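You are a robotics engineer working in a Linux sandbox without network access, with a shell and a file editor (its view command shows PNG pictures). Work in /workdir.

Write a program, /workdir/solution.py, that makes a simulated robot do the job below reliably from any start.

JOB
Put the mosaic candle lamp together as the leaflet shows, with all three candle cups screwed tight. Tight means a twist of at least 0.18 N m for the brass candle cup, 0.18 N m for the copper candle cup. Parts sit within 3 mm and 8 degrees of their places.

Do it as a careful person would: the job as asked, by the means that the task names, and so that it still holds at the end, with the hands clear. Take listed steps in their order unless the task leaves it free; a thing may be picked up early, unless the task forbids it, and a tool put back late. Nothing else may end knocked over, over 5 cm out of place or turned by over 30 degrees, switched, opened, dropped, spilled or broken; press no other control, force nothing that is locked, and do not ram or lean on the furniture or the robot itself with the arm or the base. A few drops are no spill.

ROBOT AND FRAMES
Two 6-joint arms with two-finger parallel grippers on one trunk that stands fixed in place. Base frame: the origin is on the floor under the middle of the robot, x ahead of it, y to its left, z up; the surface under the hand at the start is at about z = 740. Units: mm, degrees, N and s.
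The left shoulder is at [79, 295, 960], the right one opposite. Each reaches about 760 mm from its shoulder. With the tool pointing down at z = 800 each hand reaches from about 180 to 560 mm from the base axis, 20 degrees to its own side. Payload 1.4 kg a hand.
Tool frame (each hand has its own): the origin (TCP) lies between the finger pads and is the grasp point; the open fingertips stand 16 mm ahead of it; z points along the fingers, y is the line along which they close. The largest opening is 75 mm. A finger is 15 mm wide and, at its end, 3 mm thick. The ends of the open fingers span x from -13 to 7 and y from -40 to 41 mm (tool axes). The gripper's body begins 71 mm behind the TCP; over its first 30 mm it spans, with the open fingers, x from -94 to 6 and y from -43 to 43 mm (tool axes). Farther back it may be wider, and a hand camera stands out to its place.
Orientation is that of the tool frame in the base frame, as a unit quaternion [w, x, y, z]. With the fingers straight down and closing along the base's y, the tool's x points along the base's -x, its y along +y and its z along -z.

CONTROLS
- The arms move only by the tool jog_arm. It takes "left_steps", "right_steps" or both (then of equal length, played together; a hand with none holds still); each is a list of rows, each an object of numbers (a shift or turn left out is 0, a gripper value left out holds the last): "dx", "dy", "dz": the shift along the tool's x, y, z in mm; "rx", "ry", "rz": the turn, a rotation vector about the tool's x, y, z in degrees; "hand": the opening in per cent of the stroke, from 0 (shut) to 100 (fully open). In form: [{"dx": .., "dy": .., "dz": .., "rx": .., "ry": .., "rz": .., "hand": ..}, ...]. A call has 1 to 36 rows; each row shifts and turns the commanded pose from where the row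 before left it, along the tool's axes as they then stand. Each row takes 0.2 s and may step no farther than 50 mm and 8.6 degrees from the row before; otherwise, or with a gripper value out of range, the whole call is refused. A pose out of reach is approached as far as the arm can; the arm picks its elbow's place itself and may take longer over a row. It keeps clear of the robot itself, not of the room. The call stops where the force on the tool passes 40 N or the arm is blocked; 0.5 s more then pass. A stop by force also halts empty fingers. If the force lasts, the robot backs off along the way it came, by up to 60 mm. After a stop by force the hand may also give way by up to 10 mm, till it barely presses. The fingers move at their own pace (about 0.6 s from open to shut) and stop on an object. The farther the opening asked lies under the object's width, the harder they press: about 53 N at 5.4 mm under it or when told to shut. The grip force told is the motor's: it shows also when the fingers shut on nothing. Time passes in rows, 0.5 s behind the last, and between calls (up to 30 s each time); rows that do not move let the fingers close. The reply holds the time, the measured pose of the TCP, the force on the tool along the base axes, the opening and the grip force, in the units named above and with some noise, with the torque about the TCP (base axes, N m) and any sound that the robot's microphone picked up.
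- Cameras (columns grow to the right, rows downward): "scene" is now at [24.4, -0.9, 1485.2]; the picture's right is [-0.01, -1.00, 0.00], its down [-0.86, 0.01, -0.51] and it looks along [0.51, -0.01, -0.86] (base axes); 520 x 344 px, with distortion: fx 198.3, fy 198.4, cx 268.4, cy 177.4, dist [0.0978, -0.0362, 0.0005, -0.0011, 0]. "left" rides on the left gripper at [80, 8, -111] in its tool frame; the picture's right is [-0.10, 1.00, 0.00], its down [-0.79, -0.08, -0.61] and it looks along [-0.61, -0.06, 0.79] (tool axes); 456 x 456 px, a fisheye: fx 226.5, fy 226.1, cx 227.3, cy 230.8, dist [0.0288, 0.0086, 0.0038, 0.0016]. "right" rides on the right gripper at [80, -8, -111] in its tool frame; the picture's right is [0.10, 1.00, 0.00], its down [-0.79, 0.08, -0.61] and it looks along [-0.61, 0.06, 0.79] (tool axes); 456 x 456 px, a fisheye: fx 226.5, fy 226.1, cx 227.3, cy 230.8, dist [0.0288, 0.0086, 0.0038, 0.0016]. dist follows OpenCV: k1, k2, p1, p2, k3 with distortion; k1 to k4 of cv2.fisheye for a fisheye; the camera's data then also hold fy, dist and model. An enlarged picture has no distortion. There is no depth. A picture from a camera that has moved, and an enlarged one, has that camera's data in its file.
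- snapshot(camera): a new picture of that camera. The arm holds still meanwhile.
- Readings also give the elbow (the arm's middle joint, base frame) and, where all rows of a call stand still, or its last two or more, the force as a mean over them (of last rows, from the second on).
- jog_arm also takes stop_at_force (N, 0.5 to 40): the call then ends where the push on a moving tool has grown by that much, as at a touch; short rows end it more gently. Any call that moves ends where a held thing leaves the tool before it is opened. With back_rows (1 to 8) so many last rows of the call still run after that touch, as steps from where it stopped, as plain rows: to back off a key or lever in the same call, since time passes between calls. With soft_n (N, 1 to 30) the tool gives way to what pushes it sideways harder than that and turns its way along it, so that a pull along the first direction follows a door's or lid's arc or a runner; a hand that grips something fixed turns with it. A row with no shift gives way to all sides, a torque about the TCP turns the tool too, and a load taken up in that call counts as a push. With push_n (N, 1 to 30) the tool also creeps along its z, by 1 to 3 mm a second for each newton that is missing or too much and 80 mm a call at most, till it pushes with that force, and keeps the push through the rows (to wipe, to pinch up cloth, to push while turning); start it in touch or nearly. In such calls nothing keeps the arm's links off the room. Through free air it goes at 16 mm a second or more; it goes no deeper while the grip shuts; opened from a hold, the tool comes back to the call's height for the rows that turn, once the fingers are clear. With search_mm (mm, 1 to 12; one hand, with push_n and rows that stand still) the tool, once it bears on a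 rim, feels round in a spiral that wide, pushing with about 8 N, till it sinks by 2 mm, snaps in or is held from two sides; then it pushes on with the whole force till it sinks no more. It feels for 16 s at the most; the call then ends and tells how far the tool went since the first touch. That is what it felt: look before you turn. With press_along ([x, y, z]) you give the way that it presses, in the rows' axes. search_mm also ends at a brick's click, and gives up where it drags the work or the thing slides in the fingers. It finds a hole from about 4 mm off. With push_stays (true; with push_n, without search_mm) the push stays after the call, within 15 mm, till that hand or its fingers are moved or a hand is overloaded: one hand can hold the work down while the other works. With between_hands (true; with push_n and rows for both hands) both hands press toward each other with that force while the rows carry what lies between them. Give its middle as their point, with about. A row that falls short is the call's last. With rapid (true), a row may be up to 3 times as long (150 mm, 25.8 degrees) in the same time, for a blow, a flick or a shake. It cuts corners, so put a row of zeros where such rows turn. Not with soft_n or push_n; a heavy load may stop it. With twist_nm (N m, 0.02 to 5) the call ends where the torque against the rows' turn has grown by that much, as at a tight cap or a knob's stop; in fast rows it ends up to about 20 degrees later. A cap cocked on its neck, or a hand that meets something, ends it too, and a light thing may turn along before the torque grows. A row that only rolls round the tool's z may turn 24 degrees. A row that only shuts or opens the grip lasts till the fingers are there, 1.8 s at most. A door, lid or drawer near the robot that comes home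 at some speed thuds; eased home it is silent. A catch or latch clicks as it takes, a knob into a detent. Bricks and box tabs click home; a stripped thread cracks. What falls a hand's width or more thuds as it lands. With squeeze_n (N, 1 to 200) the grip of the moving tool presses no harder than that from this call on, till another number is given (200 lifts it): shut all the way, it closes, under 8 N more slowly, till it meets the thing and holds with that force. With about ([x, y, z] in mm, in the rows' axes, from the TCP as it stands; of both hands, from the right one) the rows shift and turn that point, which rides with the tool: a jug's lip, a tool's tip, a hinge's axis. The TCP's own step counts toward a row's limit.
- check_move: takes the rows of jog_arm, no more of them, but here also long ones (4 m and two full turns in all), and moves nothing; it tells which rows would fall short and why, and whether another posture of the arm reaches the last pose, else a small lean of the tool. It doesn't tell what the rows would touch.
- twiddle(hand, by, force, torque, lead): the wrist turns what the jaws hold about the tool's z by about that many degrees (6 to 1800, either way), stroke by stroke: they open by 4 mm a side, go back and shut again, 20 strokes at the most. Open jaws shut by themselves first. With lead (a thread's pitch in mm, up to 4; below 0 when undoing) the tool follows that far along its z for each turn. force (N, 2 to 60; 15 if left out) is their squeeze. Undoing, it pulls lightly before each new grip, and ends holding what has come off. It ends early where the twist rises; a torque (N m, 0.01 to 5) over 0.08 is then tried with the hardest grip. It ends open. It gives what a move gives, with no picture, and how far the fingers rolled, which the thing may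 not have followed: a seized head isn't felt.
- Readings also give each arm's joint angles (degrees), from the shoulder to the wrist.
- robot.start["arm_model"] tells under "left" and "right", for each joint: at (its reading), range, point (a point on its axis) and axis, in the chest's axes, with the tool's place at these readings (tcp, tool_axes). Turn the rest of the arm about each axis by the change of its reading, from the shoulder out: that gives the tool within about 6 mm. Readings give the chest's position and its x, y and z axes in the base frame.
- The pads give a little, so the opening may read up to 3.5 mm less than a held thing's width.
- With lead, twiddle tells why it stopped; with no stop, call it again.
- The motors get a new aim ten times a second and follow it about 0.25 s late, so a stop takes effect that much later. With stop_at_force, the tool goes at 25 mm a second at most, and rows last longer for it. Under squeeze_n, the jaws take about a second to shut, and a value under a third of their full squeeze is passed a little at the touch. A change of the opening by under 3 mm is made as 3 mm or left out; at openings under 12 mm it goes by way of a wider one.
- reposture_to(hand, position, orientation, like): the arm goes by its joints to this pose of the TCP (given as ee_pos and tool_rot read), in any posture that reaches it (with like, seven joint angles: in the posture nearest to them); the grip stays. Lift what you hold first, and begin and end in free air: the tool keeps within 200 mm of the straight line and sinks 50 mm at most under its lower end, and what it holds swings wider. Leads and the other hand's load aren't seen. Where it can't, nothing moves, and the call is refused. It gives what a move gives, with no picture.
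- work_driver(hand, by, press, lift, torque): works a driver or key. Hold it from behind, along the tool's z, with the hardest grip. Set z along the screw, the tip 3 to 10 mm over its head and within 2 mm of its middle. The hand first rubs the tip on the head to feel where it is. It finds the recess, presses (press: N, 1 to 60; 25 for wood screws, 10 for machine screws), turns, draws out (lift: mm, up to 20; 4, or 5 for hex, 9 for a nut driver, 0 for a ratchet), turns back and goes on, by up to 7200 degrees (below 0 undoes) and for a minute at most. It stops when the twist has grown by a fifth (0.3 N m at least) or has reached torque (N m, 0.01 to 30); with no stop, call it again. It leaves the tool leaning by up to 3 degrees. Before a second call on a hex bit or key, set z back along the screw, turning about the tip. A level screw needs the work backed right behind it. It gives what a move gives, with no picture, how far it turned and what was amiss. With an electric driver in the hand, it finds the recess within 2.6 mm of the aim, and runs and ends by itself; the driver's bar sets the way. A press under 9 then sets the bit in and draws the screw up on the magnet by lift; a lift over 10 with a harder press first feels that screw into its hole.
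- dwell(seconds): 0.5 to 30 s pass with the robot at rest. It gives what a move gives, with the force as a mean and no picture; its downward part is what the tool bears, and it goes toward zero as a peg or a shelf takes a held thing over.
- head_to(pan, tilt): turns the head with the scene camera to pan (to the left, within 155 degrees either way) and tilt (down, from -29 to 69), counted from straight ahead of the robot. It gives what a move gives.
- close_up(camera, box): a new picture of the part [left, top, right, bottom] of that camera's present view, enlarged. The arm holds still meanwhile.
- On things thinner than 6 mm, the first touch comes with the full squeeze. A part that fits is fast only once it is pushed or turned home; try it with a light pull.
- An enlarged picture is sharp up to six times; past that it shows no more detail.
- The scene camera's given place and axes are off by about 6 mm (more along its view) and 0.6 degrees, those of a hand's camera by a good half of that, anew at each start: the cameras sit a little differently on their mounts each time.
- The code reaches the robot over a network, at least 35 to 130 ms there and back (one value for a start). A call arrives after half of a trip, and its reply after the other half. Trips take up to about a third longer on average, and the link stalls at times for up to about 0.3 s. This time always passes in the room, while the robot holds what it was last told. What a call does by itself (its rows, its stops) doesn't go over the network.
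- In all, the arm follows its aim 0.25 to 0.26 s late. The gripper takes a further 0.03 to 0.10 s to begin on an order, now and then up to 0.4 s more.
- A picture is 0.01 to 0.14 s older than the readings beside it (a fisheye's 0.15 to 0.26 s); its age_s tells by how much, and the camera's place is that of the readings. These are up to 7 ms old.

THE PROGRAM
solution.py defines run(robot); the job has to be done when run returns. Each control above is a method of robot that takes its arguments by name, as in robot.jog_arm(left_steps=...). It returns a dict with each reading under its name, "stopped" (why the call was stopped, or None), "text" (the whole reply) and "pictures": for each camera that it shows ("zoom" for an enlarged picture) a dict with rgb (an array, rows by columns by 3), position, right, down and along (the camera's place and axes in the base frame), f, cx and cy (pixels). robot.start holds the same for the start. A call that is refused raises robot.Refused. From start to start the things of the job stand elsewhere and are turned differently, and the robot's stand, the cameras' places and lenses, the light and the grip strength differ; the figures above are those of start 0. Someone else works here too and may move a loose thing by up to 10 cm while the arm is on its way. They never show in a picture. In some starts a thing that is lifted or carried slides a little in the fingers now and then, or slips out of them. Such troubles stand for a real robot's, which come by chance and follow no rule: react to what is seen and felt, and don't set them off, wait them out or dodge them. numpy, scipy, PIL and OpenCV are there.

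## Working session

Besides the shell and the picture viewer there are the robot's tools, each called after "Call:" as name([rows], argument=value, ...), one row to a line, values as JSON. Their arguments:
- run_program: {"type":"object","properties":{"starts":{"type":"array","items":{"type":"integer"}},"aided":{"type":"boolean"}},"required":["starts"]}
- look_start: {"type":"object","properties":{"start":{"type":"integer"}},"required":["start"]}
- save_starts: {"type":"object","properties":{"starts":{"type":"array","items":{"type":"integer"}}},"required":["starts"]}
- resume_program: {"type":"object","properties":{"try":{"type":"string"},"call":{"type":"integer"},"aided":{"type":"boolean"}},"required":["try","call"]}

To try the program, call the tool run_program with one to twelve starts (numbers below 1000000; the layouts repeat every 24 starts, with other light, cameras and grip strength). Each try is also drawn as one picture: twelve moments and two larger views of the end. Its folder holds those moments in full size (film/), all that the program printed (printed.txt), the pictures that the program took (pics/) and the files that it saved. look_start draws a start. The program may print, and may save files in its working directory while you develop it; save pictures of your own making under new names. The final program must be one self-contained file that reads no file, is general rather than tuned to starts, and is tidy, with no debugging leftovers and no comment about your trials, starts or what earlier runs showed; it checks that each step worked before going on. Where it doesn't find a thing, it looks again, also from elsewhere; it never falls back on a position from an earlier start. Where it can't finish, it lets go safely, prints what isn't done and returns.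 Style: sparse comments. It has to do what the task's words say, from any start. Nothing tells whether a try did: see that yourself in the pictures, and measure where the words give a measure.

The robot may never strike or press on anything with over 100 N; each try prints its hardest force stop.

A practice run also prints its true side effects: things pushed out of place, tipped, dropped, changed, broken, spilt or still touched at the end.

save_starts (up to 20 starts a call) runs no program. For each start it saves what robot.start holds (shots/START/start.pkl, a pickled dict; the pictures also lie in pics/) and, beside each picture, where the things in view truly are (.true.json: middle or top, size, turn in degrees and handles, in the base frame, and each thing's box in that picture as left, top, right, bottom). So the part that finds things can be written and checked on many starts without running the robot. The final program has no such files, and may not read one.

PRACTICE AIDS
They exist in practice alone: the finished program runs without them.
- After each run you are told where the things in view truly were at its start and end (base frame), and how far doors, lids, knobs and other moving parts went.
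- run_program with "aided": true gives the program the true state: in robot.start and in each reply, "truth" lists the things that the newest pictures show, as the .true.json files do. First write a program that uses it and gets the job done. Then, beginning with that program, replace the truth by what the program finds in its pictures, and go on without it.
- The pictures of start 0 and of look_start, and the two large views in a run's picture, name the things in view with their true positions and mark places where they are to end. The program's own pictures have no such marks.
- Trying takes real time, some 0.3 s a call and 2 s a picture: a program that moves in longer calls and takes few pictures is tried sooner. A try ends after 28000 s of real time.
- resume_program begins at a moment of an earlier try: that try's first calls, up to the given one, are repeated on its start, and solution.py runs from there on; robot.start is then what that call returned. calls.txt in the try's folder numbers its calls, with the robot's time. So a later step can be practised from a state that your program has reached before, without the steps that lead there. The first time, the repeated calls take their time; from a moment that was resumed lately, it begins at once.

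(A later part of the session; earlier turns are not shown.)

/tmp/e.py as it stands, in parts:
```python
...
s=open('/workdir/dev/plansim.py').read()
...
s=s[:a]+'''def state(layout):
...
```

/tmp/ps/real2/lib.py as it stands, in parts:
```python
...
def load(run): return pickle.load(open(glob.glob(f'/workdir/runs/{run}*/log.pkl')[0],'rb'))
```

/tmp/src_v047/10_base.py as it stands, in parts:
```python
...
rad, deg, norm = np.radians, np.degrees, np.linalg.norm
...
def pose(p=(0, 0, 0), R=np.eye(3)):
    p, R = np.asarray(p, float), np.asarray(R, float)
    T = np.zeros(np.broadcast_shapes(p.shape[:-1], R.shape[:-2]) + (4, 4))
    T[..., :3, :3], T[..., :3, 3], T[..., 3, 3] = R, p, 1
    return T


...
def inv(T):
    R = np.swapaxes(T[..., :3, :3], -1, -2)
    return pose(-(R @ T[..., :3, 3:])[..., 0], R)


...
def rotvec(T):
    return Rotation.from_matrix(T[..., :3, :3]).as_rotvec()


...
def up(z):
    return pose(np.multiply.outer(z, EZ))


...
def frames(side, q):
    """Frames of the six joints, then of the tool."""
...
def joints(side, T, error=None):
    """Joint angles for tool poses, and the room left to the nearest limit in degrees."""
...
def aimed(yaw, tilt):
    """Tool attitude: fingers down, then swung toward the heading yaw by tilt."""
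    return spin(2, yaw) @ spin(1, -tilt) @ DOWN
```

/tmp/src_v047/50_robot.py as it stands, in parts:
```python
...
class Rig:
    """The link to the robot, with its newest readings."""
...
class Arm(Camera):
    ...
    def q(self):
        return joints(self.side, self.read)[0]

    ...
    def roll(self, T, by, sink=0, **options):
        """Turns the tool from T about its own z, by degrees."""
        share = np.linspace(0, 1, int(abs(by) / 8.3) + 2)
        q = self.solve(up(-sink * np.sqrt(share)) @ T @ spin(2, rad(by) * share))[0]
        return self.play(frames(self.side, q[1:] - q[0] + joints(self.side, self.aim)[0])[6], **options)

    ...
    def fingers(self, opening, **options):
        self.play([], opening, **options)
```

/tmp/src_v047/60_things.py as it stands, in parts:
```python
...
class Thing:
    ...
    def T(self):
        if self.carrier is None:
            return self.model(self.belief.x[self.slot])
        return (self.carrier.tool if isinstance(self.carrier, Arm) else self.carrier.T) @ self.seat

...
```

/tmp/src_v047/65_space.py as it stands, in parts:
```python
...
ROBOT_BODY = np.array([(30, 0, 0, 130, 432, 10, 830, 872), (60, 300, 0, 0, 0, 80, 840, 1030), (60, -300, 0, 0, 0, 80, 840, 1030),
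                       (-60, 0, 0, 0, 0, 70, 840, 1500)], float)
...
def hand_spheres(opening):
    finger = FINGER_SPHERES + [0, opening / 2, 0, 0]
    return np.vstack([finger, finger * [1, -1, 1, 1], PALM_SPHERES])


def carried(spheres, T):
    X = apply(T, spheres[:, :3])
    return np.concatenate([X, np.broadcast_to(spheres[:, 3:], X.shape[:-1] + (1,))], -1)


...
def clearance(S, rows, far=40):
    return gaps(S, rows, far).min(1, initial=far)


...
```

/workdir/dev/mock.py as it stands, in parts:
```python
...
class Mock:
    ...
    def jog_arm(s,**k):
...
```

View /tmp/m.png

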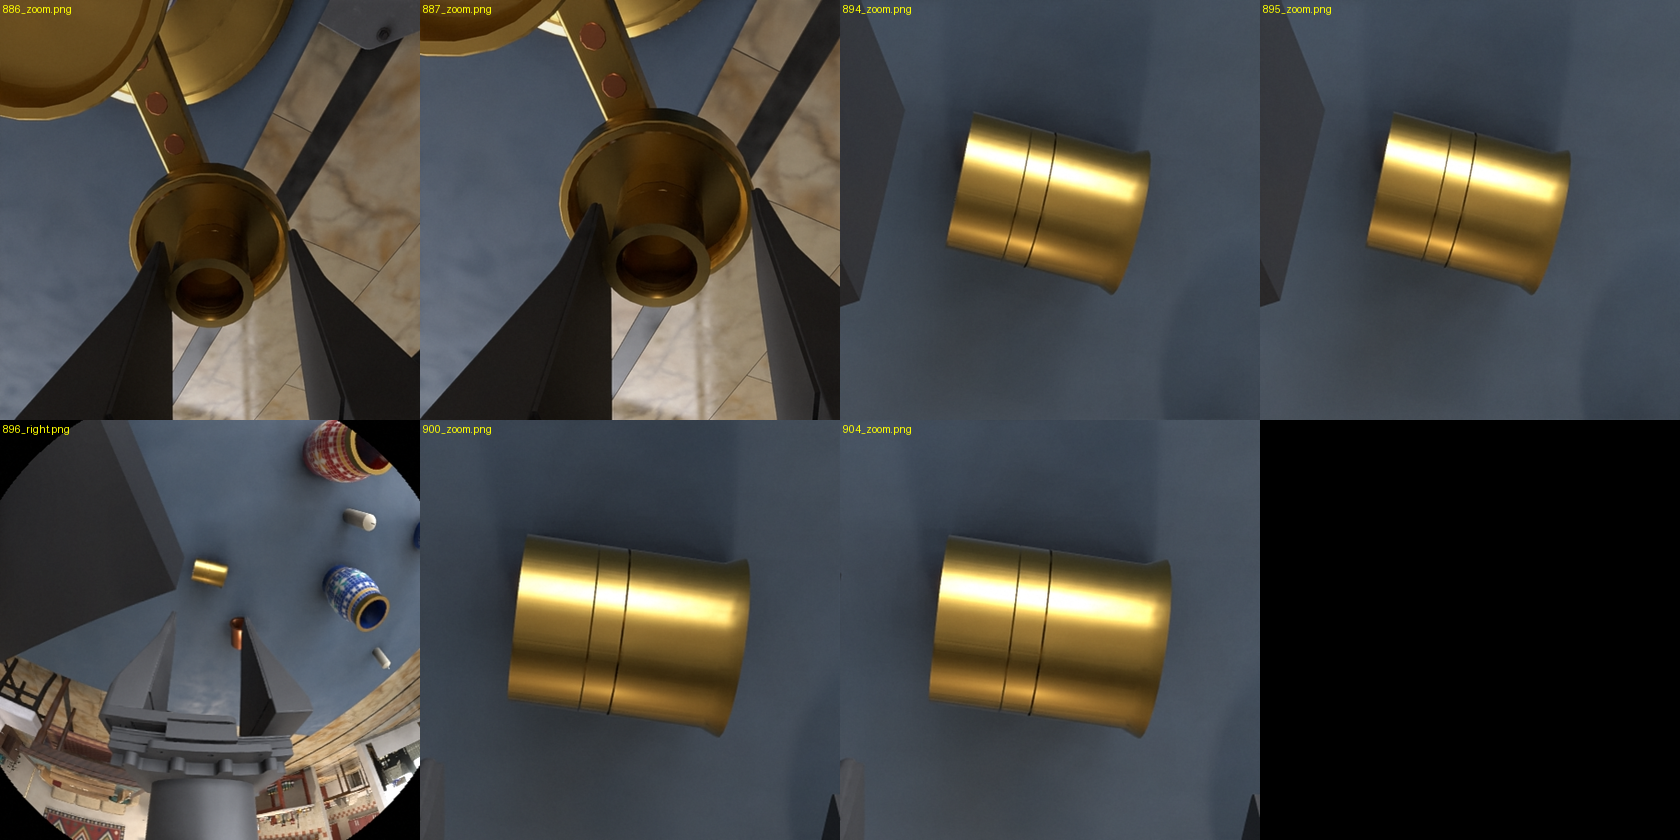

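```bash
cd /workdir; for n in 894_zoom 896_right 900_zoom 904_zoom; do python3 -c "
import json,sys
d=json.load(open('runs/047_start1079/pics/$n.json'));print({k:d[k] for k in d if k in('position','along','right','down')})"; done; cat src/10_base.py; cat build.sh; cat dev/trace_.py
```

```text
{'position': [206.4, -387.3, 975.8], 'right': [0.9437, -0.3306, 0.009], 'down': [-0.2753, -0.7704, 0.5752], 'along': [-0.1832, -0.5452, -0.818]}
{'position': [206.4, -387.3, 975.7], 'right': [0.9437, -0.3307, 0.0089], 'down': [-0.2754, -0.7704, 0.575], 'along': [-0.1833, -0.5451, -0.8181]}
{'position': [214.5, -389.8, 931.4], 'right': [0.9062, -0.4226, 0.0115], 'down': [-0.3505, -0.7361, 0.5791], 'along': [-0.2363, -0.5289, -0.8152]}
{'position': [214.4, -389.8, 931.3], 'right': [0.9061, -0.4229, 0.0111], 'down': [-0.3506, -0.7362, 0.5789], 'along': [-0.2366, -0.5284, -0.8154]}
"""Assembles the mosaic candle lamp with two soft arms, guided by the cameras."""
import collections
import contextlib
import functools
import itertools

import cv2
import numpy as np
from scipy.spatial import ConvexHull
from scipy.spatial.transform import Rotation

TABLE = 740.0
SIDE = {"left": 1, "right": -1}
EX, EY, EZ = np.eye(3)
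rad, deg, norm = np.radians, np.degrees, np.linalg.norm


class Trouble(Exception):
    """A step did not work; it may be tried again."""


MISHAPS = Trouble, ValueError, IndexError, RuntimeError, cv2.error


# ---------------------------------------------------------------- poses (4 x 4)

def unit(v):
    return v / (norm(v, axis=-1, keepdims=True) + 1e-12)


def pose(p=(0, 0, 0), R=np.eye(3)):
    p, R = np.asarray(p, float), np.asarray(R, float)
    T = np.zeros(np.broadcast_shapes(p.shape[:-1], R.shape[:-2]) + (4, 4))
    T[..., :3, :3], T[..., :3, 3], T[..., 3, 3] = R, p, 1
    return T


def spin(axis, angle):
    """Turn about the x, y or z axis (0, 1, 2), in radians."""
    c, s = np.cos(angle), np.sin(angle)
    T = np.tile(np.eye(4), np.shape(angle) + (1, 1))
    i, j = (axis + 1) % 3, (axis + 2) % 3
    T[..., i, i], T[..., i, j], T[..., j, i], T[..., j, j] = c, -s, s, c
    return T


def inv(T):
    R = np.swapaxes(T[..., :3, :3], -1, -2)
    return pose(-(R @ T[..., :3, 3:])[..., 0], R)


def apply(T, X):
    return np.asarray(X, float) @ np.swapaxes(T[..., :3, :3], -1, -2) + (T[..., None, :3, 3] if T.ndim > 2 else T[:3, 3])


def rotvec(T):
    return Rotation.from_matrix(T[..., :3, :3]).as_rotvec()


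def nudge(x, pivot):
    """Motion that turns by x[3:] about the pivot and shifts by x[:3]."""
    R = Rotation.from_rotvec(x[3:]).as_matrix()
    return pose(pivot + x[:3] - R @ pivot, R)


def twist(T, pivot):
    return np.r_[apply(T, pivot) - pivot, rotvec(T)]


def between(A, B, t):
    t = np.asarray(t, float)[..., None]
    return pose(A[:3, 3] + t * (B - A)[:3, 3], A[:3, :3] @ Rotation.from_rotvec(t * rotvec(inv(A) @ B)).as_matrix())


def swing(a, b):
    """Shortest rotation vector from direction a to direction b."""
    return unit(np.cross(a, b)) * np.arccos(np.clip(a @ b, -1, 1))


def lean(T):
    return deg(np.arccos(np.clip(T[2, 2], -1, 1)))


def heading(v):
    return np.arctan2(v[..., 1], v[..., 0])


def wrap(a, period=2 * np.pi):
    return (a + period / 2) % period - period / 2


def up(z):
    return pose(np.multiply.outer(z, EZ))


# ---------------------------------------------------------------- arm kinematics

Q_LOW, Q_HIGH = rad([-148, -88, 2, -88, 2, -118]), rad([173, 118, 175, 88, 178, 118])
UPPER_ARM, FOREARM, ELBOW_BEND = 264.0, np.hypot(245, 60), np.arctan2(60, 245)
TOOL = pose([166.3, 0, -44]) @ spin(1, np.pi / 2)
DOWN = spin(1, np.pi)


def shoulder(side):
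    return np.array([60.0, 300 * side, 960])


def frames(side, q):
    """Frames of the six joints, then of the tool."""
    F = [pose(shoulder(side)) @ spin(2, -side * q[..., 0])]
    for offset, axis, angle in (([20, 0, 0], 1, q[..., 1]), ([0, 0, UPPER_ARM], 1, q[..., 2] - np.pi / 2),
                                ([245, 0, 60], 1, q[..., 3]), ([74, 0, 0], 2, side * (q[..., 4] - np.pi / 2)),
                                ([0, 0, 0], 0, -side * q[..., 5])):
        F.append(F[-1] @ pose(offset) @ spin(axis, angle))
    return F + [F[-1] @ TOOL]


def joints(side, T, error=None):
    """Joint angles for tool poses, and the room left to the nearest limit in degrees."""
    x, y, z = (T[..., :3, k] for k in range(3))
    w = T[..., :3, 3] - 44 * x - 166.3 * z - shoulder(side)
    pan = heading(w)
    c, s = np.cos(pan), np.sin(pan)
    pitch = np.arctan2(-z[..., 2], z[..., 0] * c + z[..., 1] * s)
    yaw = np.arcsin(np.clip(z[..., 1] * c - z[..., 0] * s, -1, 1))
    out, high = np.hypot(w[..., 0], w[..., 1]) - 20 - 74 * np.cos(pitch), w[..., 2] + 74 * np.sin(pitch)
    cos = (out ** 2 + high ** 2 - UPPER_ARM ** 2 - FOREARM ** 2) / (2 * UPPER_ARM * FOREARM)
    bend = np.arccos(np.clip(cos, -1, 1))
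    lift = np.arctan2(out, high) - np.arctan2(FOREARM * np.sin(bend), UPPER_ARM + FOREARM * np.cos(bend))
    top = np.stack([np.sin(pitch) * c, np.sin(pitch) * s, np.cos(pitch)], -1)
    roll = np.arctan2(-(y * top).sum(-1), -(x * top).sum(-1))
    elbow = bend + ELBOW_BEND
    q = np.stack([-side * pan, lift, elbow, pitch + np.pi / 2 - lift - elbow, np.pi / 2 + side * yaw, side * roll], -1)
    if error:
        q = q - error(q - error(q))
        bend = q[..., 2] - ELBOW_BEND
    room = deg(np.minimum(q - Q_LOW, Q_HIGH - q).min(-1))
    return q, np.minimum(room, np.minimum(deg(bend) - 10, 25 + 100 * (1 - cos)) - 1000 * np.maximum(cos - 1, 0))


def aimed(yaw, tilt):
    """Tool attitude: fingers down, then swung toward the heading yaw by tilt."""
    return spin(2, yaw) @ spin(1, -tilt) @ DOWN
#!/bin/bash
# build.sh final | dev | resume STATE.pkl
cd /workdir
if [ "$1" = final ]; then cat src/*.py > solution.py; python3 -m py_compile solution.py; wc solution.py; exit; fi
d=/workdir/snap/$(date +%m%d_%H%M%S); mkdir -p $d; cat src/*.py > $d/all_src.py; cp dev/lib.py dev/exp.py dev/trace_.py $d/
if [ "$1" = dev ]; then B="tap,_=begin(robot);job=Job(Rig(tap))"; else B="tap,job=begin(robot,'$(realpath $2)')"; fi
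cat > solution.py <<EOF
import sys
sys.path.insert(0,'$d')
from trace_ import *
def run(robot):
    $B
    ${3:-pass}
    finish(tap,job)
EOF
python3 -c "import solution" && echo built $d
from exp import *
import lib
def wrap_method(cls,name,after):
    f=getattr(cls,name)
    def g(self,*a,**k):
        r=f(self,*a,**k);after(self,r,*a,**k);return r
    setattr(cls,name,g)
STATE=dict(n=0,tap=None,pics=True)
def calls(): return len(STATE['tap'].log)-1+STATE.get('base',0)
_init=Fit.__init__
def fit_init(self,views,bodies,pivot,prior,search=0,fixed=(),moving=(),start=HERE):
    _init(self,views,bodies,pivot,prior,search,fixed,moving,start)
    if isinstance(views[0],Chart): return
    fr=sys._getframe(1)
    while fr.f_code.co_name in('__init__','<listcomp>'): fr=fr.f_back
    who=fr.f_code.co_name;th=fr.f_locals.get('thing','')
    STATE['n']+=1;tag='%04d_%d_%s'%(calls(),STATE['n'],who)
    say('  fit',tag,th,'m%.2f'%self.match,'n',self.count,'s%.0f'%search,tw(twist(self.M,self.pivot)))
    if STATE['pics'] and who!='square_rod':
        os.makedirs('fits',exist_ok=True)
        im=draw(views[0],moved(self.M,bodies),list(fixed)+moved(self.M,moving),sc=1.5);cv2.imwrite('fits/'+tag+'.jpg',im[...,::-1],[1,80])
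Fit.__init__=fit_init
_lower=Arm.lower
def lower(self,goal,*a,**k):
    rec=[];sh=self.shift
    def shift(A,B,**o):
        z=self.tool[2,3];r=sh(A,B,**o);rec.append('%.1f/%.1f'%((A-B)[2,3],z-self.tool[2,3]));return r
    self.shift=shift
    try: r=_lower(self,goal,*a,**k)
    finally: del self.shift
    say('  lower',calls(),' '.join(rec),'left %.1f'%r,'miss',tw(twist(self.tool@inv(goal),goal[:3,3])),'F',self.reading('wrist_force'));return r
Arm.lower=lower
def tl(T): return '%d/%d'%(deg(heading(-T[:3,0])),-deg(np.arcsin(T[2,0])))
def truth_of(thing):
    tr=[t for t in STATE['tap'].truth or [] if kind_of(t['name'])==thing.kind]
    if not tr: return None
    t=min(tr,key=lambda t:norm(np.array(t['centre'])-thing.middle));return np.round(np.array(t['centre'])-thing.middle,1),t['yaw'],t['tilt']
def before(cls,name,fn):
    f=getattr(cls,name)
    def g(self,*a,**k):
        fn(self,*a,**k);return f(self,*a,**k)
    setattr(cls,name,g)
before(Hands,'take',lambda s,t,m:say('TAKE',calls(),t,t.middle.round(),m.arm.name,tl(t.T@m.hold),'>',tl(m.place if m.place.ndim==2 else m.place[-1]),m.goal[:3,3].round(),'w',m.grip.width,'cost %.0f'%m.cost))
wrap_method(Hands,'take',lambda s,r,t,m:say('  took','gap',m.arm.gap,'truth',truth_of(t)))
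wrap_method(Hands,'set_down',lambda s,r,t,m:say('  set',t,'truth',truth_of(t)))
wrap_method(Bench,'in_hand',lambda s,r,a:say('  seat',r,'gap',a.gap,'mid',apply(a.load.seat,[0,0,HEIGHT[a.load.kind]/2]),'lean %.1f'%lean(a.load.T)))
wrap_method(Bench,'survey',lambda s,r:say('SURVEY',calls(),len(s.things),'missing',[str(t) for t in s.missing]))
_ti=Trouble.__init__
Trouble.__init__=lambda s,*a:(_ti(s,*a),say('TROUBLE',calls(),*a))[0]
wrap_method(Job,'key_bar',lambda s,r,*a:say('  KEYED',calls(),r[1],deg(heading(s.foot.T[:3,0])),truth_of(s.foot)))
def checkpoint(job,name):
    rig=job.rig;tap=rig.robot;rig.robot=None;pickle.dump((job,calls()),open(f'state_{name}.pkl','wb'));rig.robot=tap;say('CHECKPOINT',name,'call',calls())
def begin(robot,path=None,pics=True):
    tap=STATE['tap']=Tap(robot);STATE['pics']=pics
    if path is None: return tap,None
    job,STATE['base']=pickle.load(open(path,'rb'));job.rig.robot=tap;job.__dict__.setdefault('stale',False);[a.__dict__.setdefault('way_out',(0,75)) for a in job.rig.arms];return tap,job
def _seek(s,r,a): say('  seek',calls(),[l for l in s.rig.reply['text'].split('\n') if 'first touch' in l or 'felt' in l],'gap',a.gap)
wrap_method(Job,'seek',_seek)
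wrap_method(Bench,'square_rod',lambda s,r,*a:say('  square',calls(),a,deg(heading(s.foot.T[:3,0])),truth_of(s.foot)))
def lamp_truth(job):
    tr=STATE['tap'].truth or [];f=[t for t in tr if 'foot' in t['name']]
    if f: say('  LAMP',f[0]['centre'],f[0]['yaw'],f[0]['tilt'],[(kind_of(t['name']),*np.round(np.array(t['centre'])-[*f[0]['centre'][:2],740],1).tolist(),t['tilt']) for t in tr if t['centre'][2]>775 and norm(np.array(t['centre'][:2])-f[0]['centre'][:2])<115 and t is not f[0]])
def _slide(s,t,m): STATE['mark']=len(STATE['tap'].log)
def _slid(s,r,t,m):
    h=m.arm.name;L=[r for n,a,r in STATE['tap'].log[STATE['mark']:] if n=='jog_arm' and r[h+'_grip_force']>5]
    if L:
        T0=tool_of(L[0],h);say('  slid',' | '.join('z%.0f t%.0f F%.0f,%.0f'%((tool_of(r,h)-T0)[2,3],lean(tool_of(r,h)@inv(T0)),np.hypot(*r[h+'_wrist_force'][:2]),r[h+'_wrist_force'][2]) for r in L[::2]),'goal',m.goal[:2,3],deg(heading(m.goal[:3,0])),'is',t.T[:2,3],truth_of(t))
before(Hands,'slide',_slide);wrap_method(Hands,'slide',_slid)
def _insp(s,r,arm,t,side,z): say('  inspect',calls(),t,None if r[0] is None else (r[1][:3,3].round(1),round(float(lean(r[1])),1)))
wrap_method(Job,'inspect',_insp)
def _tight(s,r,arm,T):
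    L=STATE['tap'].log[-(int(r[1]-8)//5+2):];say('  tighten',r,[x[2][arm.name+'_ft_torque'][2] for x in L],apply(inv(arm.tool),T[:3,3]).round(1))
wrap_method(Job,'tighten',_tight)
def _roll(s,r,T,by,*a,**k):
    if by>60: say('  stroke',by,'Mz',s.reading('ft_torque')[2],apply(inv(s.tool),T[:3,3]).round(1),'gap',s.gap,s.reading('grip_force'))
wrap_method(Arm,'roll',_roll)
_adv=Job.advance
def advance(job):
    import traceback
    try: _adv(job)
    except Trouble: raise
    except Exception: say('CRASH',traceback.format_exc());raise
    lamp_truth(job);name='%02d%s'%(job.done,'u%d'%len(job.uncalibrated) if not job.foot.fitted else 's' if job.slack_cup else '')
    say('TIME',job.rig.reply['time']);checkpoint(job,name)
Job.advance=advance
def finish(tap,job):
    try: job.assemble();say('DONE')
    except Trouble as t: say('GAVE UP',t)
    finally:
        try: job.withdraw();lamp_truth(job)
        finally: tap.save()
before(Hands,'push',lambda s,t,m:say('PUSH',calls(),t,t.middle.round(),m.arm.name,tl(m.place[0]),[T[:3,3].round().tolist() for T in m.place[[0,1,-1]]],'cost %.0f'%m.cost))
wrap_method(Bench,'lies_as_thought',lambda s,r,a,t:say('  lies',r,t,'lean %.0f'%lean(t.T),truth_of(t)))
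def plant(job,thing,goals):
    kind=thing.kind;ways=grips(kind)+(lying_grips(kind) if thing.lying else []);rows=job.rows([thing])
    here,picks=job.holds(kind,thing.T,ways,rows,askew=(0,-10,10,-20,20) if thing.lying else (0,));best=[]
    for goal in goals:
        there,places=job.holds(kind,goal,ways,rows,here<NEVER);c=here+there;a,g=np.unravel_index(c.argmin(),c.shape)
        best.append(Move(c[a,g],job.rig.arms[a],ways[g],inv(thing.T)@picks[a,g],places[a,g],goal))
    move=min(best,key=lambda m:m.cost);say('PLANT',thing,move.cost,move.goal[:3,3])
    if move.cost>=NEVER: return
    job.pick(thing,move)
    try: job.set_down(thing,move)
    except Trouble: pass
    if thing in job.things: job.lose(thing)
    for arm in job.rig.arms: job.back_off(arm)
    job.survey();say('PLANTED',thing,thing.middle,lean(thing.T),truth_of(thing))
def tipped_goals(job,thing,pitch,height):
    return [T@spin(2,rad(t))@up(height)@resting(thing.kind,pitch) for T in job.spots(thing,())[:6] for t in range(0,360,45)]
def nearest(job,kind,colour=None,p=(400,0)): return min([t for t in job.loose() if t.kind==kind and colour in (None,t.colour)],key=lambda t:norm(t.middle[:2]-p))
def persist(job,fn,n=10):
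    for _ in range(n):
        try:
            for arm in job.rig.arms: job.back_off(arm)
            if job.stale: job.survey()
            for arm in job.rig.arms:
                if arm.load: job.unload(arm)
            return fn()
        except Trouble: pass
def angles(job,tag):
    tr=STATE['tap'].truth or [];f=[t for t in tr if 'foot' in t['name']];b=[t for t in tr if t['name']=='arm bar']
    say('  ANGLES',tag,calls(),'foot believed %.1f'%deg(heading(job.foot.T[:3,0])),'true',f and f[0]['yaw'],'bar believed %.1f'%deg(heading(job.bar.T[:3,0])),'true',b and b[0]['yaw'])
before(Job,'square_bar',lambda s,*a:angles(s,'before'));wrap_method(Job,'square_bar',lambda s,r,*a:angles(s,'squared'))
wrap_method(Job,'confirm',lambda s,r,t,*a:s.bar.fitted and angles(s,str(t)));wrap_method(Job,'screw',lambda s,r,t,*a:angles(s,'screwed '+str(t)))
```

```bash
cd /workdir; cp solution.py /tmp/final_047.py; cat dev/lib.py | head -60; cat dev/exp.py | head -40; cat > solution.py <<'EOF'
import numpy as np
from scipy.spatial.transform import Rotation
def run(robot):
    r=robot.start
    print(r['text'])
    R=Rotation.from_quat(np.roll(r['right_tool_rot'],-1)).as_matrix()
    def row(v): 
        d=R.T@np.array(v,float);return dict(dx=float(d[0]),dy=float(d[1]),dz=float(d[2]))
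    for v in ([0,0,-3],[0,0,-10],[0,0,-40],[10,0,-20],[20,0,-20],[30,0,-30],[0,-20,-20],[0,-40,-30],[0,0,20]):
        print('CHECK',v);print(robot.check_move(right_steps=[row(v)])['text'])
    for v in ([0,0,-10],[0,0,-10],[0,0,-10],[0,0,10],[0,0,10]):
        print('JOG',v);print(robot.jog_arm(right_steps=[row(v),{'dz':0.0}])['text'])
EOF
```

```text
import glob,pickle,os,sys
_file=os.path.join(os.path.dirname(os.path.abspath(__file__)),'all_src.py')
if os.path.exists(_file): _src=open(_file).read()
else:
    _src=''.join(open(f).read() for f in sorted(glob.glob('/workdir/src/*.py')));_file='/tmp/all_src.py';open(_file,'w').write(_src)
exec(compile(_src,_file,'exec'))
np.set_printoptions(precision=2,suppress=True,linewidth=170)
def kind_of(n): return [k for k in ('pan','ball','bell','column','cup','candle','shade','foot','bar') if k in n and 'leaflet' not in n].__add__([None])[0]
def tool_of(r,h):
    w,x,y,z=r[h+'_tool_rot'];return pose(r[h+'_ee_pos'],Rotation.from_quat([x,y,z,w]).as_matrix())
def true_pose(t):
    k=kind_of(t['name']);T=pose([*t['centre'][:2],740.])@spin(2,rad(t['yaw']))
    return T
def draw(v,bodies,others=(),sc=2,im=None,col=(255,0,255)):
    if im is None: im=cv2.resize(v.rgb,None,fx=sc,fy=sc,interpolation=cv2.INTER_CUBIC)
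    E=outline(v,bodies,others)
    for u in v.project(E[:,:3]): cv2.circle(im,tuple(np.round(((u+.5)*sc-.5)*16).astype(int)),16,col,-1,cv2.LINE_AA,4)
    return im
def moved(M,B): return [(s,M@T) for s,T in B]
def crop(im,u,n=640):
    x=int(np.clip(u[0]-n/2,0,max(0,im.shape[1]-n)));y=int(np.clip(u[1]-n/2,0,max(0,im.shape[0]-n)));return im[y:y+n,x:x+n]
def save(ims,f='/tmp/a.png',cols=3):
    h=max(i.shape[0] for i in ims);w=max(i.shape[1] for i in ims);W=np.zeros((h*((len(ims)+cols-1)//cols),w*min(cols,len(ims)),3),np.uint8)
    for k,i in enumerate(ims): W[k//cols*h:k//cols*h+i.shape[0],k%cols*w:k%cols*w+i.shape[1]]=i
    cv2.imwrite(f,W[...,::-1])
def load(run): return pickle.load(open(glob.glob(f'/workdir/runs/{run}*/log.pkl')[0],'rb'))
from lib import *
import json,time
class Tap:
    def __init__(s,robot): s.robot=robot;s.times=[];s.t0=time.time();s.start=robot.start;s.Refused=robot.Refused;s.log=[('start',{},robot.start)];s.truth=robot.start.get('truth')
    def __getattr__(s,n):
        def f(**k):
            t0=time.time();r=getattr(s.robot,n)(**k);s.times.append((n,time.time()-t0));s.log.append((n,k,{**r,'pictures':{c:{a:b for a,b in v.items() if a!='rgb'} for c,v in r.get('pictures',{}).items()}}));s.truth=r.get('truth') or s.truth
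            if r.get('stopped'): say('   STOP',len(s.log)-1,n,r['stopped'])
            return r
        return f
    def save(s): say('TIMES total %.0f cpu %.0f'%(time.time()-s.t0,time.process_time()),{n:(sum(m==n for m,t in s.times),round(sum(t for m,t in s.times if m==n))) for n in dict(s.times)});pickle.dump(s.log,open('log.pkl','wb'))
def say(*a):
    with open('notes.txt','a') as f: print(*a,file=f)
def things_from_truth(rig,truth):
    out=[]
    for t in truth:
        k=kind_of(t['name']);seat=HERE;x=[*t['centre'][:2],rad(t['yaw'])]
        if k=='cup': seat=up(13.5)@spin(1,rad(88))@up(-17)
        th=Thing(rig.belief,k,t['name'].split()[0],x,seat,(.6,.6,.02));out.append(th)
    return out
def tw(v): return np.r_[v[:3],deg(v[3:])].round(2)
def show(name,views,bodies,M=HERE,others=()):
    save([draw(v,moved(M,bodies),others,sc=1.5) for v in views],name+'.png')
def freeze(rig,th,name='state'):
    tap=rig.robot;rig.robot=None;pickle.dump((rig,th),open(name+'.pkl','wb'));rig.robot=tap;say('FROZEN',name,'at call',len(tap.log)-1)
def thaw(tap,path):
    rig,th=pickle.load(open(path,'rb'));rig.robot=tap;return rig,th
class X:
    def __init__(s,rig,th): s.rig,s.th,s.b,s.tap=rig,th,rig.belief,rig.robot
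    def near(s,kind,p=(0,0)): return min([t for t in s.th if t.kind==kind],key=lambda t:norm(t.T[:2,3]-p))
    def look(s,arm,t,name,search=0,bodies=None,pts=None,pivot=None,learn=True):
        v=arm.close_up(t.corners(search+4) if pts is None else pts);B=bodies or t.bodies
        oth=[x for o in s.th if o is not t and (bodies is None or o.carrier is not t) for x in o.bodies]
        f=sight(s.b,[v],t,B,t.middle if pivot is None else pivot,oth,search);show(name,[v],B,f.M,oth)
        say('look',name,'%.2f'%f.match,tw(f.lesson[2]),'sd',tw(np.sqrt(np.diag(f.cov))))
        if f.match>.4 and learn: s.b.learn(*f.lesson)
        return f
    def held(s,arm,t,name,sd=(2,2,2,.03,.03,.03)):
        v=arm.close_up(t.corners(5));f=Fit([v],t.bodies,t.middle,sd,4);show(name,[v],t.bodies,f.M);say('held',name,'%.2f'%f.match,tw(twist(f.M,t.middle)))
        if f.match>.4: t.seat=inv(arm.tool)@f.M@t.T
```

Call:
resume_program(try="047_start1079", call=847)

```text
start 1079: the program ran to its end; ended at 1155 s after 14 calls; force stops 0; side effects: none; picture: runs/048_start1079/film.png
truly, at the start (base frame, mm): lamp foot middle [487.0, -252.0, 826.0], turned -130.0 degrees; brass bell middle [278.0, -206.0, 753.0], turned -159.0 degrees; painted ball middle [384.0, -119.0, 762.0], turned 148.0 degrees; arm bar middle [677.0, 10.0, 752.0], turned -43.0 degrees; brass column middle [643.0, -333.0, 762.0], turned 131.0 degrees; drip pan middle [724.0, 81.0, 746.0], turned -77.0 degrees; short candle middle [436.0, -708.0, 761.0], turned 21.0 degrees; blue mosaic shade middle [498.0, -488.0, 780.0], turned -29.0 degrees; drip pan middle [603.0, -170.0, 746.0], turned -120.0 degrees; short candle middle [189.0, -209.0, 761.0], turned 93.0 degrees; blue mosaic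 shade middle [334.0, -533.0, 780.0], turned 77.0 degrees; drip pan middle [451.0, 36.0, 746.0], turned -13.0 degrees; short candle middle [354.0, -447.0, 761.0], turned -167.0 degrees; red mosaic shade middle [331.0, -374.0, 780.0], turned 76.0 degrees; brass candle cup middle [174.0, -469.0, 754.0], turned 147.0 degrees; brass candle cup middle [247.0, -287.0, 754.0], turned -88.0 degrees
truly, at the end (base frame, mm): lamp foot middle [327.0, -26.0, 826.0], turned -179.0 degrees; brass bell middle [327.0, -25.0, 785.0], turned 41.0 degrees; painted ball middle [327.0, -26.0, 820.0], turned 150.0 degrees; arm bar middle [327.0, -26.0, 855.0], turned 89.0 degrees; brass column middle [327.0, -26.0, 877.0], turned 81.0 degrees; drip pan middle [329.0, 69.0, 860.0], turned 87.0 degrees; short candle middle [436.0, -708.0, 761.0], turned 21.0 degrees; blue mosaic shade middle [498.0, -488.0, 780.0], turned -29.0 degrees; drip pan middle [326.0, -120.0, 861.0], turned -109.0 degrees; short candle middle [189.0, -209.0, 761.0], turned 93.0 degrees; blue mosaic shade middle [334.0, -533.0, 780.0], turned 77.0 degrees; drip pan middle [327.0, -26.0, 906.0], turned 8.0 degrees; short candle middle [354.0, -447.0, 761.0], turned -167.0 degrees; red mosaic shade middle [331.0, -374.0, 780.0], turned 76.0 degrees; brass candle cup middle [174.0, -469.0, 754.0], turned 147.0 degrees; brass candle cup middle [328.0, 69.0, 874.0], turned 51.0 degrees
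: [0.155, -0.371, 0.912, 0.085]
left_wrist_force: [0.2, -0.2, 0.2]
left_ft_torque: [0.01, -0.03, 0.01]
left_finger_gap: 42.2
left_grip_force: 0.2
left_joint angles: [-45.6, -11.9, 0.0, 98.8, 73.0, 91.9, -1.7]
left_elbow: [36.0, 275.0, 1218.0]
right_ee_pos: [182.8, -460.0, 817.6]
right_tool_rot: [-0.007, 0.869, 0.495, 0.02]
right_wrist_force: [0.1, -0.2, 0.2]
right_ft_torque: [-0.01, 0.01, 0.02]
right_finger_gap: 48.5
right_grip_force: 0.1
right_joint angles: [-64.7, 3.8, 0.0, 141.6, 35.6, 87.8, 55.9]
right_elbow: [76.1, -334.1, 1223.1]
right hand out of reach, approached as far as the arm can: row 1 (row 1: the arm would meet the robot's body; short by 10.0 mm and 0.0 degrees)
right joints allow a turn about the tool's z of: [0.0, -130.0]
chest position: [-0.1, 0.1, 960.1]
chest axes: [[1.0, 0.0, 0.0], [0.0, 1.0, 0.0], [0.0, 0.0, 1.0]]
head pan, tilt: [0.0, 58.0]
JOG [0, 0, 10]
time: 1154.2
left_ee_pos: [228.9, 482.2, 1051.2]
left_tool_rot: [0.155, -0.371, 0.912, 0.085]
left_wrist_force: [0.1, 0.1, -0.7]
left_ft_torque: [0.03, -0.01, 0.02]
left_finger_gap: 42.2
left_grip_force: 0.1
left_joint angles: [-45.6, -11.9, 0.0, 98.8, 73.0, 91.9, -1.7]
left_elbow: [36.0, 275.0, 1218.0]
right_ee_pos: [184.0, -460.4, 825.3]
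right_tool_rot: [-0.004, 0.869, 0.495, 0.02]
right_wrist_force: [0.0, -0.5, -1.7]
right_ft_torque: [-0.01, -0.01, -0.01]
right_finger_gap: 48.5
right_grip_force: 0.2
right_joint angles: [-64.5, 2.2, 0.0, 140.9, 37.5, 87.8, 56.0]
right_elbow: [72.9, -326.9, 1224.1]
right joints allow a turn about the tool's z of: [0.0, -140.0]
chest position: [-0.1, 0.1, 960.1]
chest axes: [[1.0, 0.0, 0.0], [0.0, 1.0, 0.0], [0.0, 0.0, 1.0]]
head pan, tilt: [0.0, 58.0]
JOG [0, 0, 10]
time: 1155.2
left_ee_pos: [228.9, 482.2, 1051.2]
left_tool_rot: [0.155, -0.371, 0.912, 0.085]
left_wrist_force: [-0.5, 0.6, 0.1]
left_ft_torque: [0.03, -0.01, 0.05]
left_finger_gap: 42.2
left_grip_force: 0.2
left_joint angles: [-45.6, -11.9, 0.0, 98.8, 73.0, 91.9, -1.7]
left_elbow: [36.0, 275.0, 1218.0]
right_ee_pos: [184.3, -461.8, 835.9]
right_tool_rot: [-0.003, 0.869, 0.495, 0.019]
right_wrist_force: [0.4, 0.7, -0.9]
right_ft_torque: [-0.02, -0.01, 0.03]
right_finger_gap: 48.5
right_grip_force: 0.1
right_joint angles: [-64.6, 0.8, 0.0, 139.4, 40.4, 87.8, 56.0]
right_elbow: [69.9, -321.0, 1224.0]
right joints allow a turn about the tool's z of: [20.0, -140.0]
chest position: [-0.1, 0.1, 960.1]
chest axes: [[1.0, 0.0, 0.0], [0.0, 1.0, 0.0], [0.0, 0.0, 1.0]]
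head pan, tilt: [0.0, 58.0]
```

```bash
cd /workdir; cp solution.py /tmp/probe1.py; ./build.sh final; cmp solution.py sol_v047.py && echo same; grep -vE "^left|^chest|^head|^time|ft_torque|finger_gap|grip_force|elbow" runs/048_start1079/printed.txt | cut -c1-330
```

```text
  2325  14990 116432 solution.py
same
right_ee_pos: [182.9, -460.1, 817.7]
right_tool_rot: [-0.007, 0.868, 0.495, 0.02]
right_wrist_force: [0.3, -0.7, 1.0]
right_joint angles: [-64.7, 3.8, 0.0, 141.6, 35.6, 87.8, 55.9]
right hand out of reach, approached as far as the arm can: row 1 (row 1: the arm would meet the robot's body; short by 22.0 mm and 1.0 degrees)
right joints allow a turn about the tool's z of: [0.0, -130.0]
CHECK [0, 0, -3]
right hand would fall short: row 1 (row 1: the arm would meet the robot's body; short by 3.0 mm and 0.0 degrees; no clear posture reaches the last pose from here; it does with the tool turned by [8.0, 13.0, 1.0] degrees about the base axes)
CHECK [0, 0, -10]
right hand would fall short: row 1 (row 1: the arm would meet the robot's body; short by 10.0 mm and 0.0 degrees; no clear posture reaches the last pose from here; it does with the tool turned by [8.0, 13.0, 1.0] degrees about the base axes)
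CHECK [0, 0, -40]
right hand would fall short: row 1 (row 1: the arm would meet the robot's body; short by 40.0 mm and 0.0 degrees; no clear posture reaches the last pose from here; it does with the tool turned by [8.0, 13.0, 1.0] degrees about the base axes)
CHECK [10, 0, -20]
right hand would fall short: row 1 (row 1: the arm would meet the robot's body; short by 22.0 mm and 0.0 degrees; no clear posture reaches the last pose from here; it does with the tool turned by [8.0, 13.0, 1.0] degrees about the base axes)
CHECK [20, 0, -20]
right hand would fall short: row 1 (row 1: the arm would meet the robot's body; short by 28.0 mm and 0.0 degrees; another posture of the arm reaches the last pose)
CHECK [30, 0, -30]
right hand would fall short: row 1 (row 1: the arm would meet the robot's body; short by 42.0 mm and 0.0 degrees; another posture of the arm reaches the last pose)
CHECK [0, -20, -20]
every row is in reach
CHECK [0, -40, -30]
every row is in reach
CHECK [0, 0, 20]
every row is in reach
JOG [0, 0, -10]
right_ee_pos: [182.9, -460.0, 817.7]
right_tool_rot: [-0.007, 0.868, 0.495, 0.02]
right_wrist_force: [1.0, 0.5, 1.4]
right_joint angles: [-64.7, 3.8, 0.0, 141.6, 35.6, 87.8, 55.9]
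right hand out of reach, approached as far as the arm can: row 1 (row 1: the arm would meet the robot's body; short by 11.0 mm and 0.0 degrees)
right joints allow a turn about the tool's z of: [0.0, -130.0]
JOG [0, 0, -10]
right_ee_pos: [182.9, -460.0, 817.7]
right_tool_rot: [-0.007, 0.869, 0.495, 0.02]
right_wrist_force: [0.0, -0.1, 0.9]
right_joint angles: [-64.7, 3.8, 0.0, 141.6, 35.6, 87.8, 55.9]
right hand out of reach, approached as far as the arm can: row 1 (row 1: the arm would meet the robot's body; short by 10.0 mm and 0.0 degrees)
right joints allow a turn about the tool's z of: [0.0, -130.0]
JOG [0, 0, -10]
right_ee_pos: [182.8, -460.0, 817.6]
right_tool_rot: [-0.007, 0.869, 0.495, 0.02]
right_wrist_force: [0.1, -0.2, 0.2]
right_joint angles: [-64.7, 3.8, 0.0, 141.6, 35.6, 87.8, 55.9]
right hand out of reach, approached as far as the arm can: row 1 (row 1: the arm would meet the robot's body; short by 10.0 mm and 0.0 degrees)
right joints allow a turn about the tool's z of: [0.0, -130.0]
JOG [0, 0, 10]
right_ee_pos: [184.0, -460.4, 825.3]
right_tool_rot: [-0.004, 0.869, 0.495, 0.02]
right_wrist_force: [0.0, -0.5, -1.7]
right_joint angles: [-64.5, 2.2, 0.0, 140.9, 37.5, 87.8, 56.0]
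right joints allow a turn about the tool's z of: [0.0, -140.0]
JOG [0, 0, 10]
right_ee_pos: [184.3, -461.8, 835.9]
right_tool_rot: [-0.003, 0.869, 0.495, 0.019]
right_wrist_force: [0.4, 0.7, -0.9]
right_joint angles: [-64.6, 0.8, 0.0, 139.4, 40.4, 87.8, 56.0]
right joints allow a turn about the tool's z of: [20.0, -140.0]
```

```bash
cd /workdir; for d in runs/045_start*; do python3 - $d <<'EOF'
import sys,pickle,re
L=pickle.load(open(sys.argv[1]+'/log.pkl','rb'))
out=[(i,re.search(r'out of reach.*',r['text']).group(0)[50:170]) for i,(n,k,r) in enumerate(L) if 'out of reach' in r.get('text','')]
print(sys.argv[1],len(L),len(out),out[:4])
if out: print([k for k in L[out[0][0]][2] if 'reach' in k or 'short' in k])
EOF
done
./build.sh dev >/dev/null; d=$(ls -d snap/* | tail -1); cat > solution.py <<EOF
import sys,re
sys.path.insert(0,'/workdir/$d')
from exp import *
def run(robot):
    rig=Rig(robot);arm=rig.arms[1];rng=np.random.default_rng(1);out=[]
    for opening in (48,75,20):
        arm.fingers(opening,rest=4);n=0
        while n<130:
            y=-rng.uniform(0,540);x=rng.uniform(165,260) if y>-440 else rng.uniform(100,220)
            T=pose([x,y,765])@aimed(rad(rng.uniform(-180,180)),rad(rng.choice([0,0,15,30,45,55])))
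            P=up(np.linspace(200,0,9))@T;q,room=joints(-1,P)
            if room.min()<3: continue
            c=clearance(carried(hand_spheres(opening),P),ROBOT_BODY,80)
            if c[0]<25 or not -12<c.min()<30: continue
            path=np.array([arm.aim,*frames(-1,np.linspace(arm.q,q[0],10))[6][1:],T]);steps=inv(path[:-1])@path[1:]
            rows=[dict(zip(("dx","dy","dz","rx","ry","rz"),map(float,[*s[:3,3],*deg(rotvec(s))]))) for s in steps]
            out.append((opening,T,robot.check_move(right_steps=rows)['text']));n+=1
    pickle.dump(out,open('probe.pkl','wb'))
EOF
python3 -c "import solution"
```

```text
runs/045_start1034 1463 0 []
runs/045_start1044 1319 0 []
runs/045_start1045 1346 0 []
runs/045_start1046 1253 0 []
runs/045_start1047 1346 0 []
runs/045_start1048 1380 0 []
runs/045_start1049 1479 1 [(994, 'w 1 (row 1: joint 6 at its end (1 is at the shoulder); short by 4.0 mm and 2.0 degrees)')]
['right hand out of reach, approached as far as the arm can']
runs/045_start1050 1261 0 []
runs/045_start1051 1551 0 []
runs/045_start1052 1357 0 []
runs/045_start1053 1378 1 [(925, "w 1 (row 1: the arm can't take that pose from this posture; short by 0.0 mm and 3.0 degrees)")]
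['right hand out of reach, approached as far as the arm can']
runs/045_start1055 1629 0 []
```

Call:
run_program(starts=[23])

```text
start 23: the program ran to its end; ended at 56 s after 393 calls; force stops 0; side effects: none; picture: runs/049_start23/film.png
truly, at the start (base frame, mm): lamp foot middle [487.0, -252.0, 826.0], turned -130.0 degrees; brass bell middle [278.0, -206.0, 753.0], turned -159.0 degrees; painted ball middle [384.0, -119.0, 762.0], turned 148.0 degrees; arm bar middle [677.0, 10.0, 752.0], turned -43.0 degrees; brass column middle [642.0, -333.0, 762.0], turned 131.0 degrees; short candle middle [436.0, -708.0, 761.0], turned 21.0 degrees; blue mosaic shade middle [498.0, -488.0, 780.0], turned -29.0 degrees; drip pan middle [603.0, -170.0, 746.0], turned -120.0 degrees; short candle middle [189.0, -209.0, 761.0], turned 93.0 degrees; blue mosaic shade middle [334.0, -533.0, 780.0], turned 77.0 degrees; drip pan middle [451.0, 36.0, 746.0], turned -13.0 degrees; short candle middle [354.0, -447.0, 761.0], turned -168.0 degrees; red mosaic shade middle [331.0, -374.0, 780.0], turned 76.0 degrees; brass candle cup middle [174.0, -469.0, 754.0], turned 147.0 degrees; brass candle cup middle [247.0, -287.0, 754.0], turned -88.0 degrees; copper candle cup middle [186.0, -563.0, 754.0], turned -103.0 degrees
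truly, at the end (base frame, mm): lamp foot middle [487.0, -252.0, 826.0], turned -130.0 degrees; brass bell middle [278.0, -206.0, 753.0], turned -159.0 degrees; painted ball middle [384.0, -119.0, 762.0], turned 148.0 degrees; arm bar middle [677.0, 10.0, 752.0], turned -43.0 degrees; brass column middle [642.0, -333.0, 762.0], turned 131.0 degrees; drip pan middle [724.0, 81.0, 746.0], turned -77.0 degrees; short candle middle [436.0, -708.0, 761.0], turned 21.0 degrees; blue mosaic shade middle [498.0, -488.0, 780.0], turned -29.0 degrees; drip pan middle [603.0, -170.0, 746.0], turned -120.0 degrees; short candle middle [189.0, -209.0, 761.0], turned 93.0 degrees; blue mosaic shade middle [334.0, -533.0, 780.0], turned 77.0 degrees; drip pan middle [451.0, 36.0, 746.0], turned -13.0 degrees; short candle middle [354.0, -447.0, 761.0], turned -168.0 degrees; red mosaic shade middle [331.0, -374.0, 780.0], turned 76.0 degrees; brass candle cup middle [174.0, -469.0, 754.0], turned 147.0 degrees; brass candle cup middle [247.0, -287.0, 754.0], turned -88.0 degrees
```

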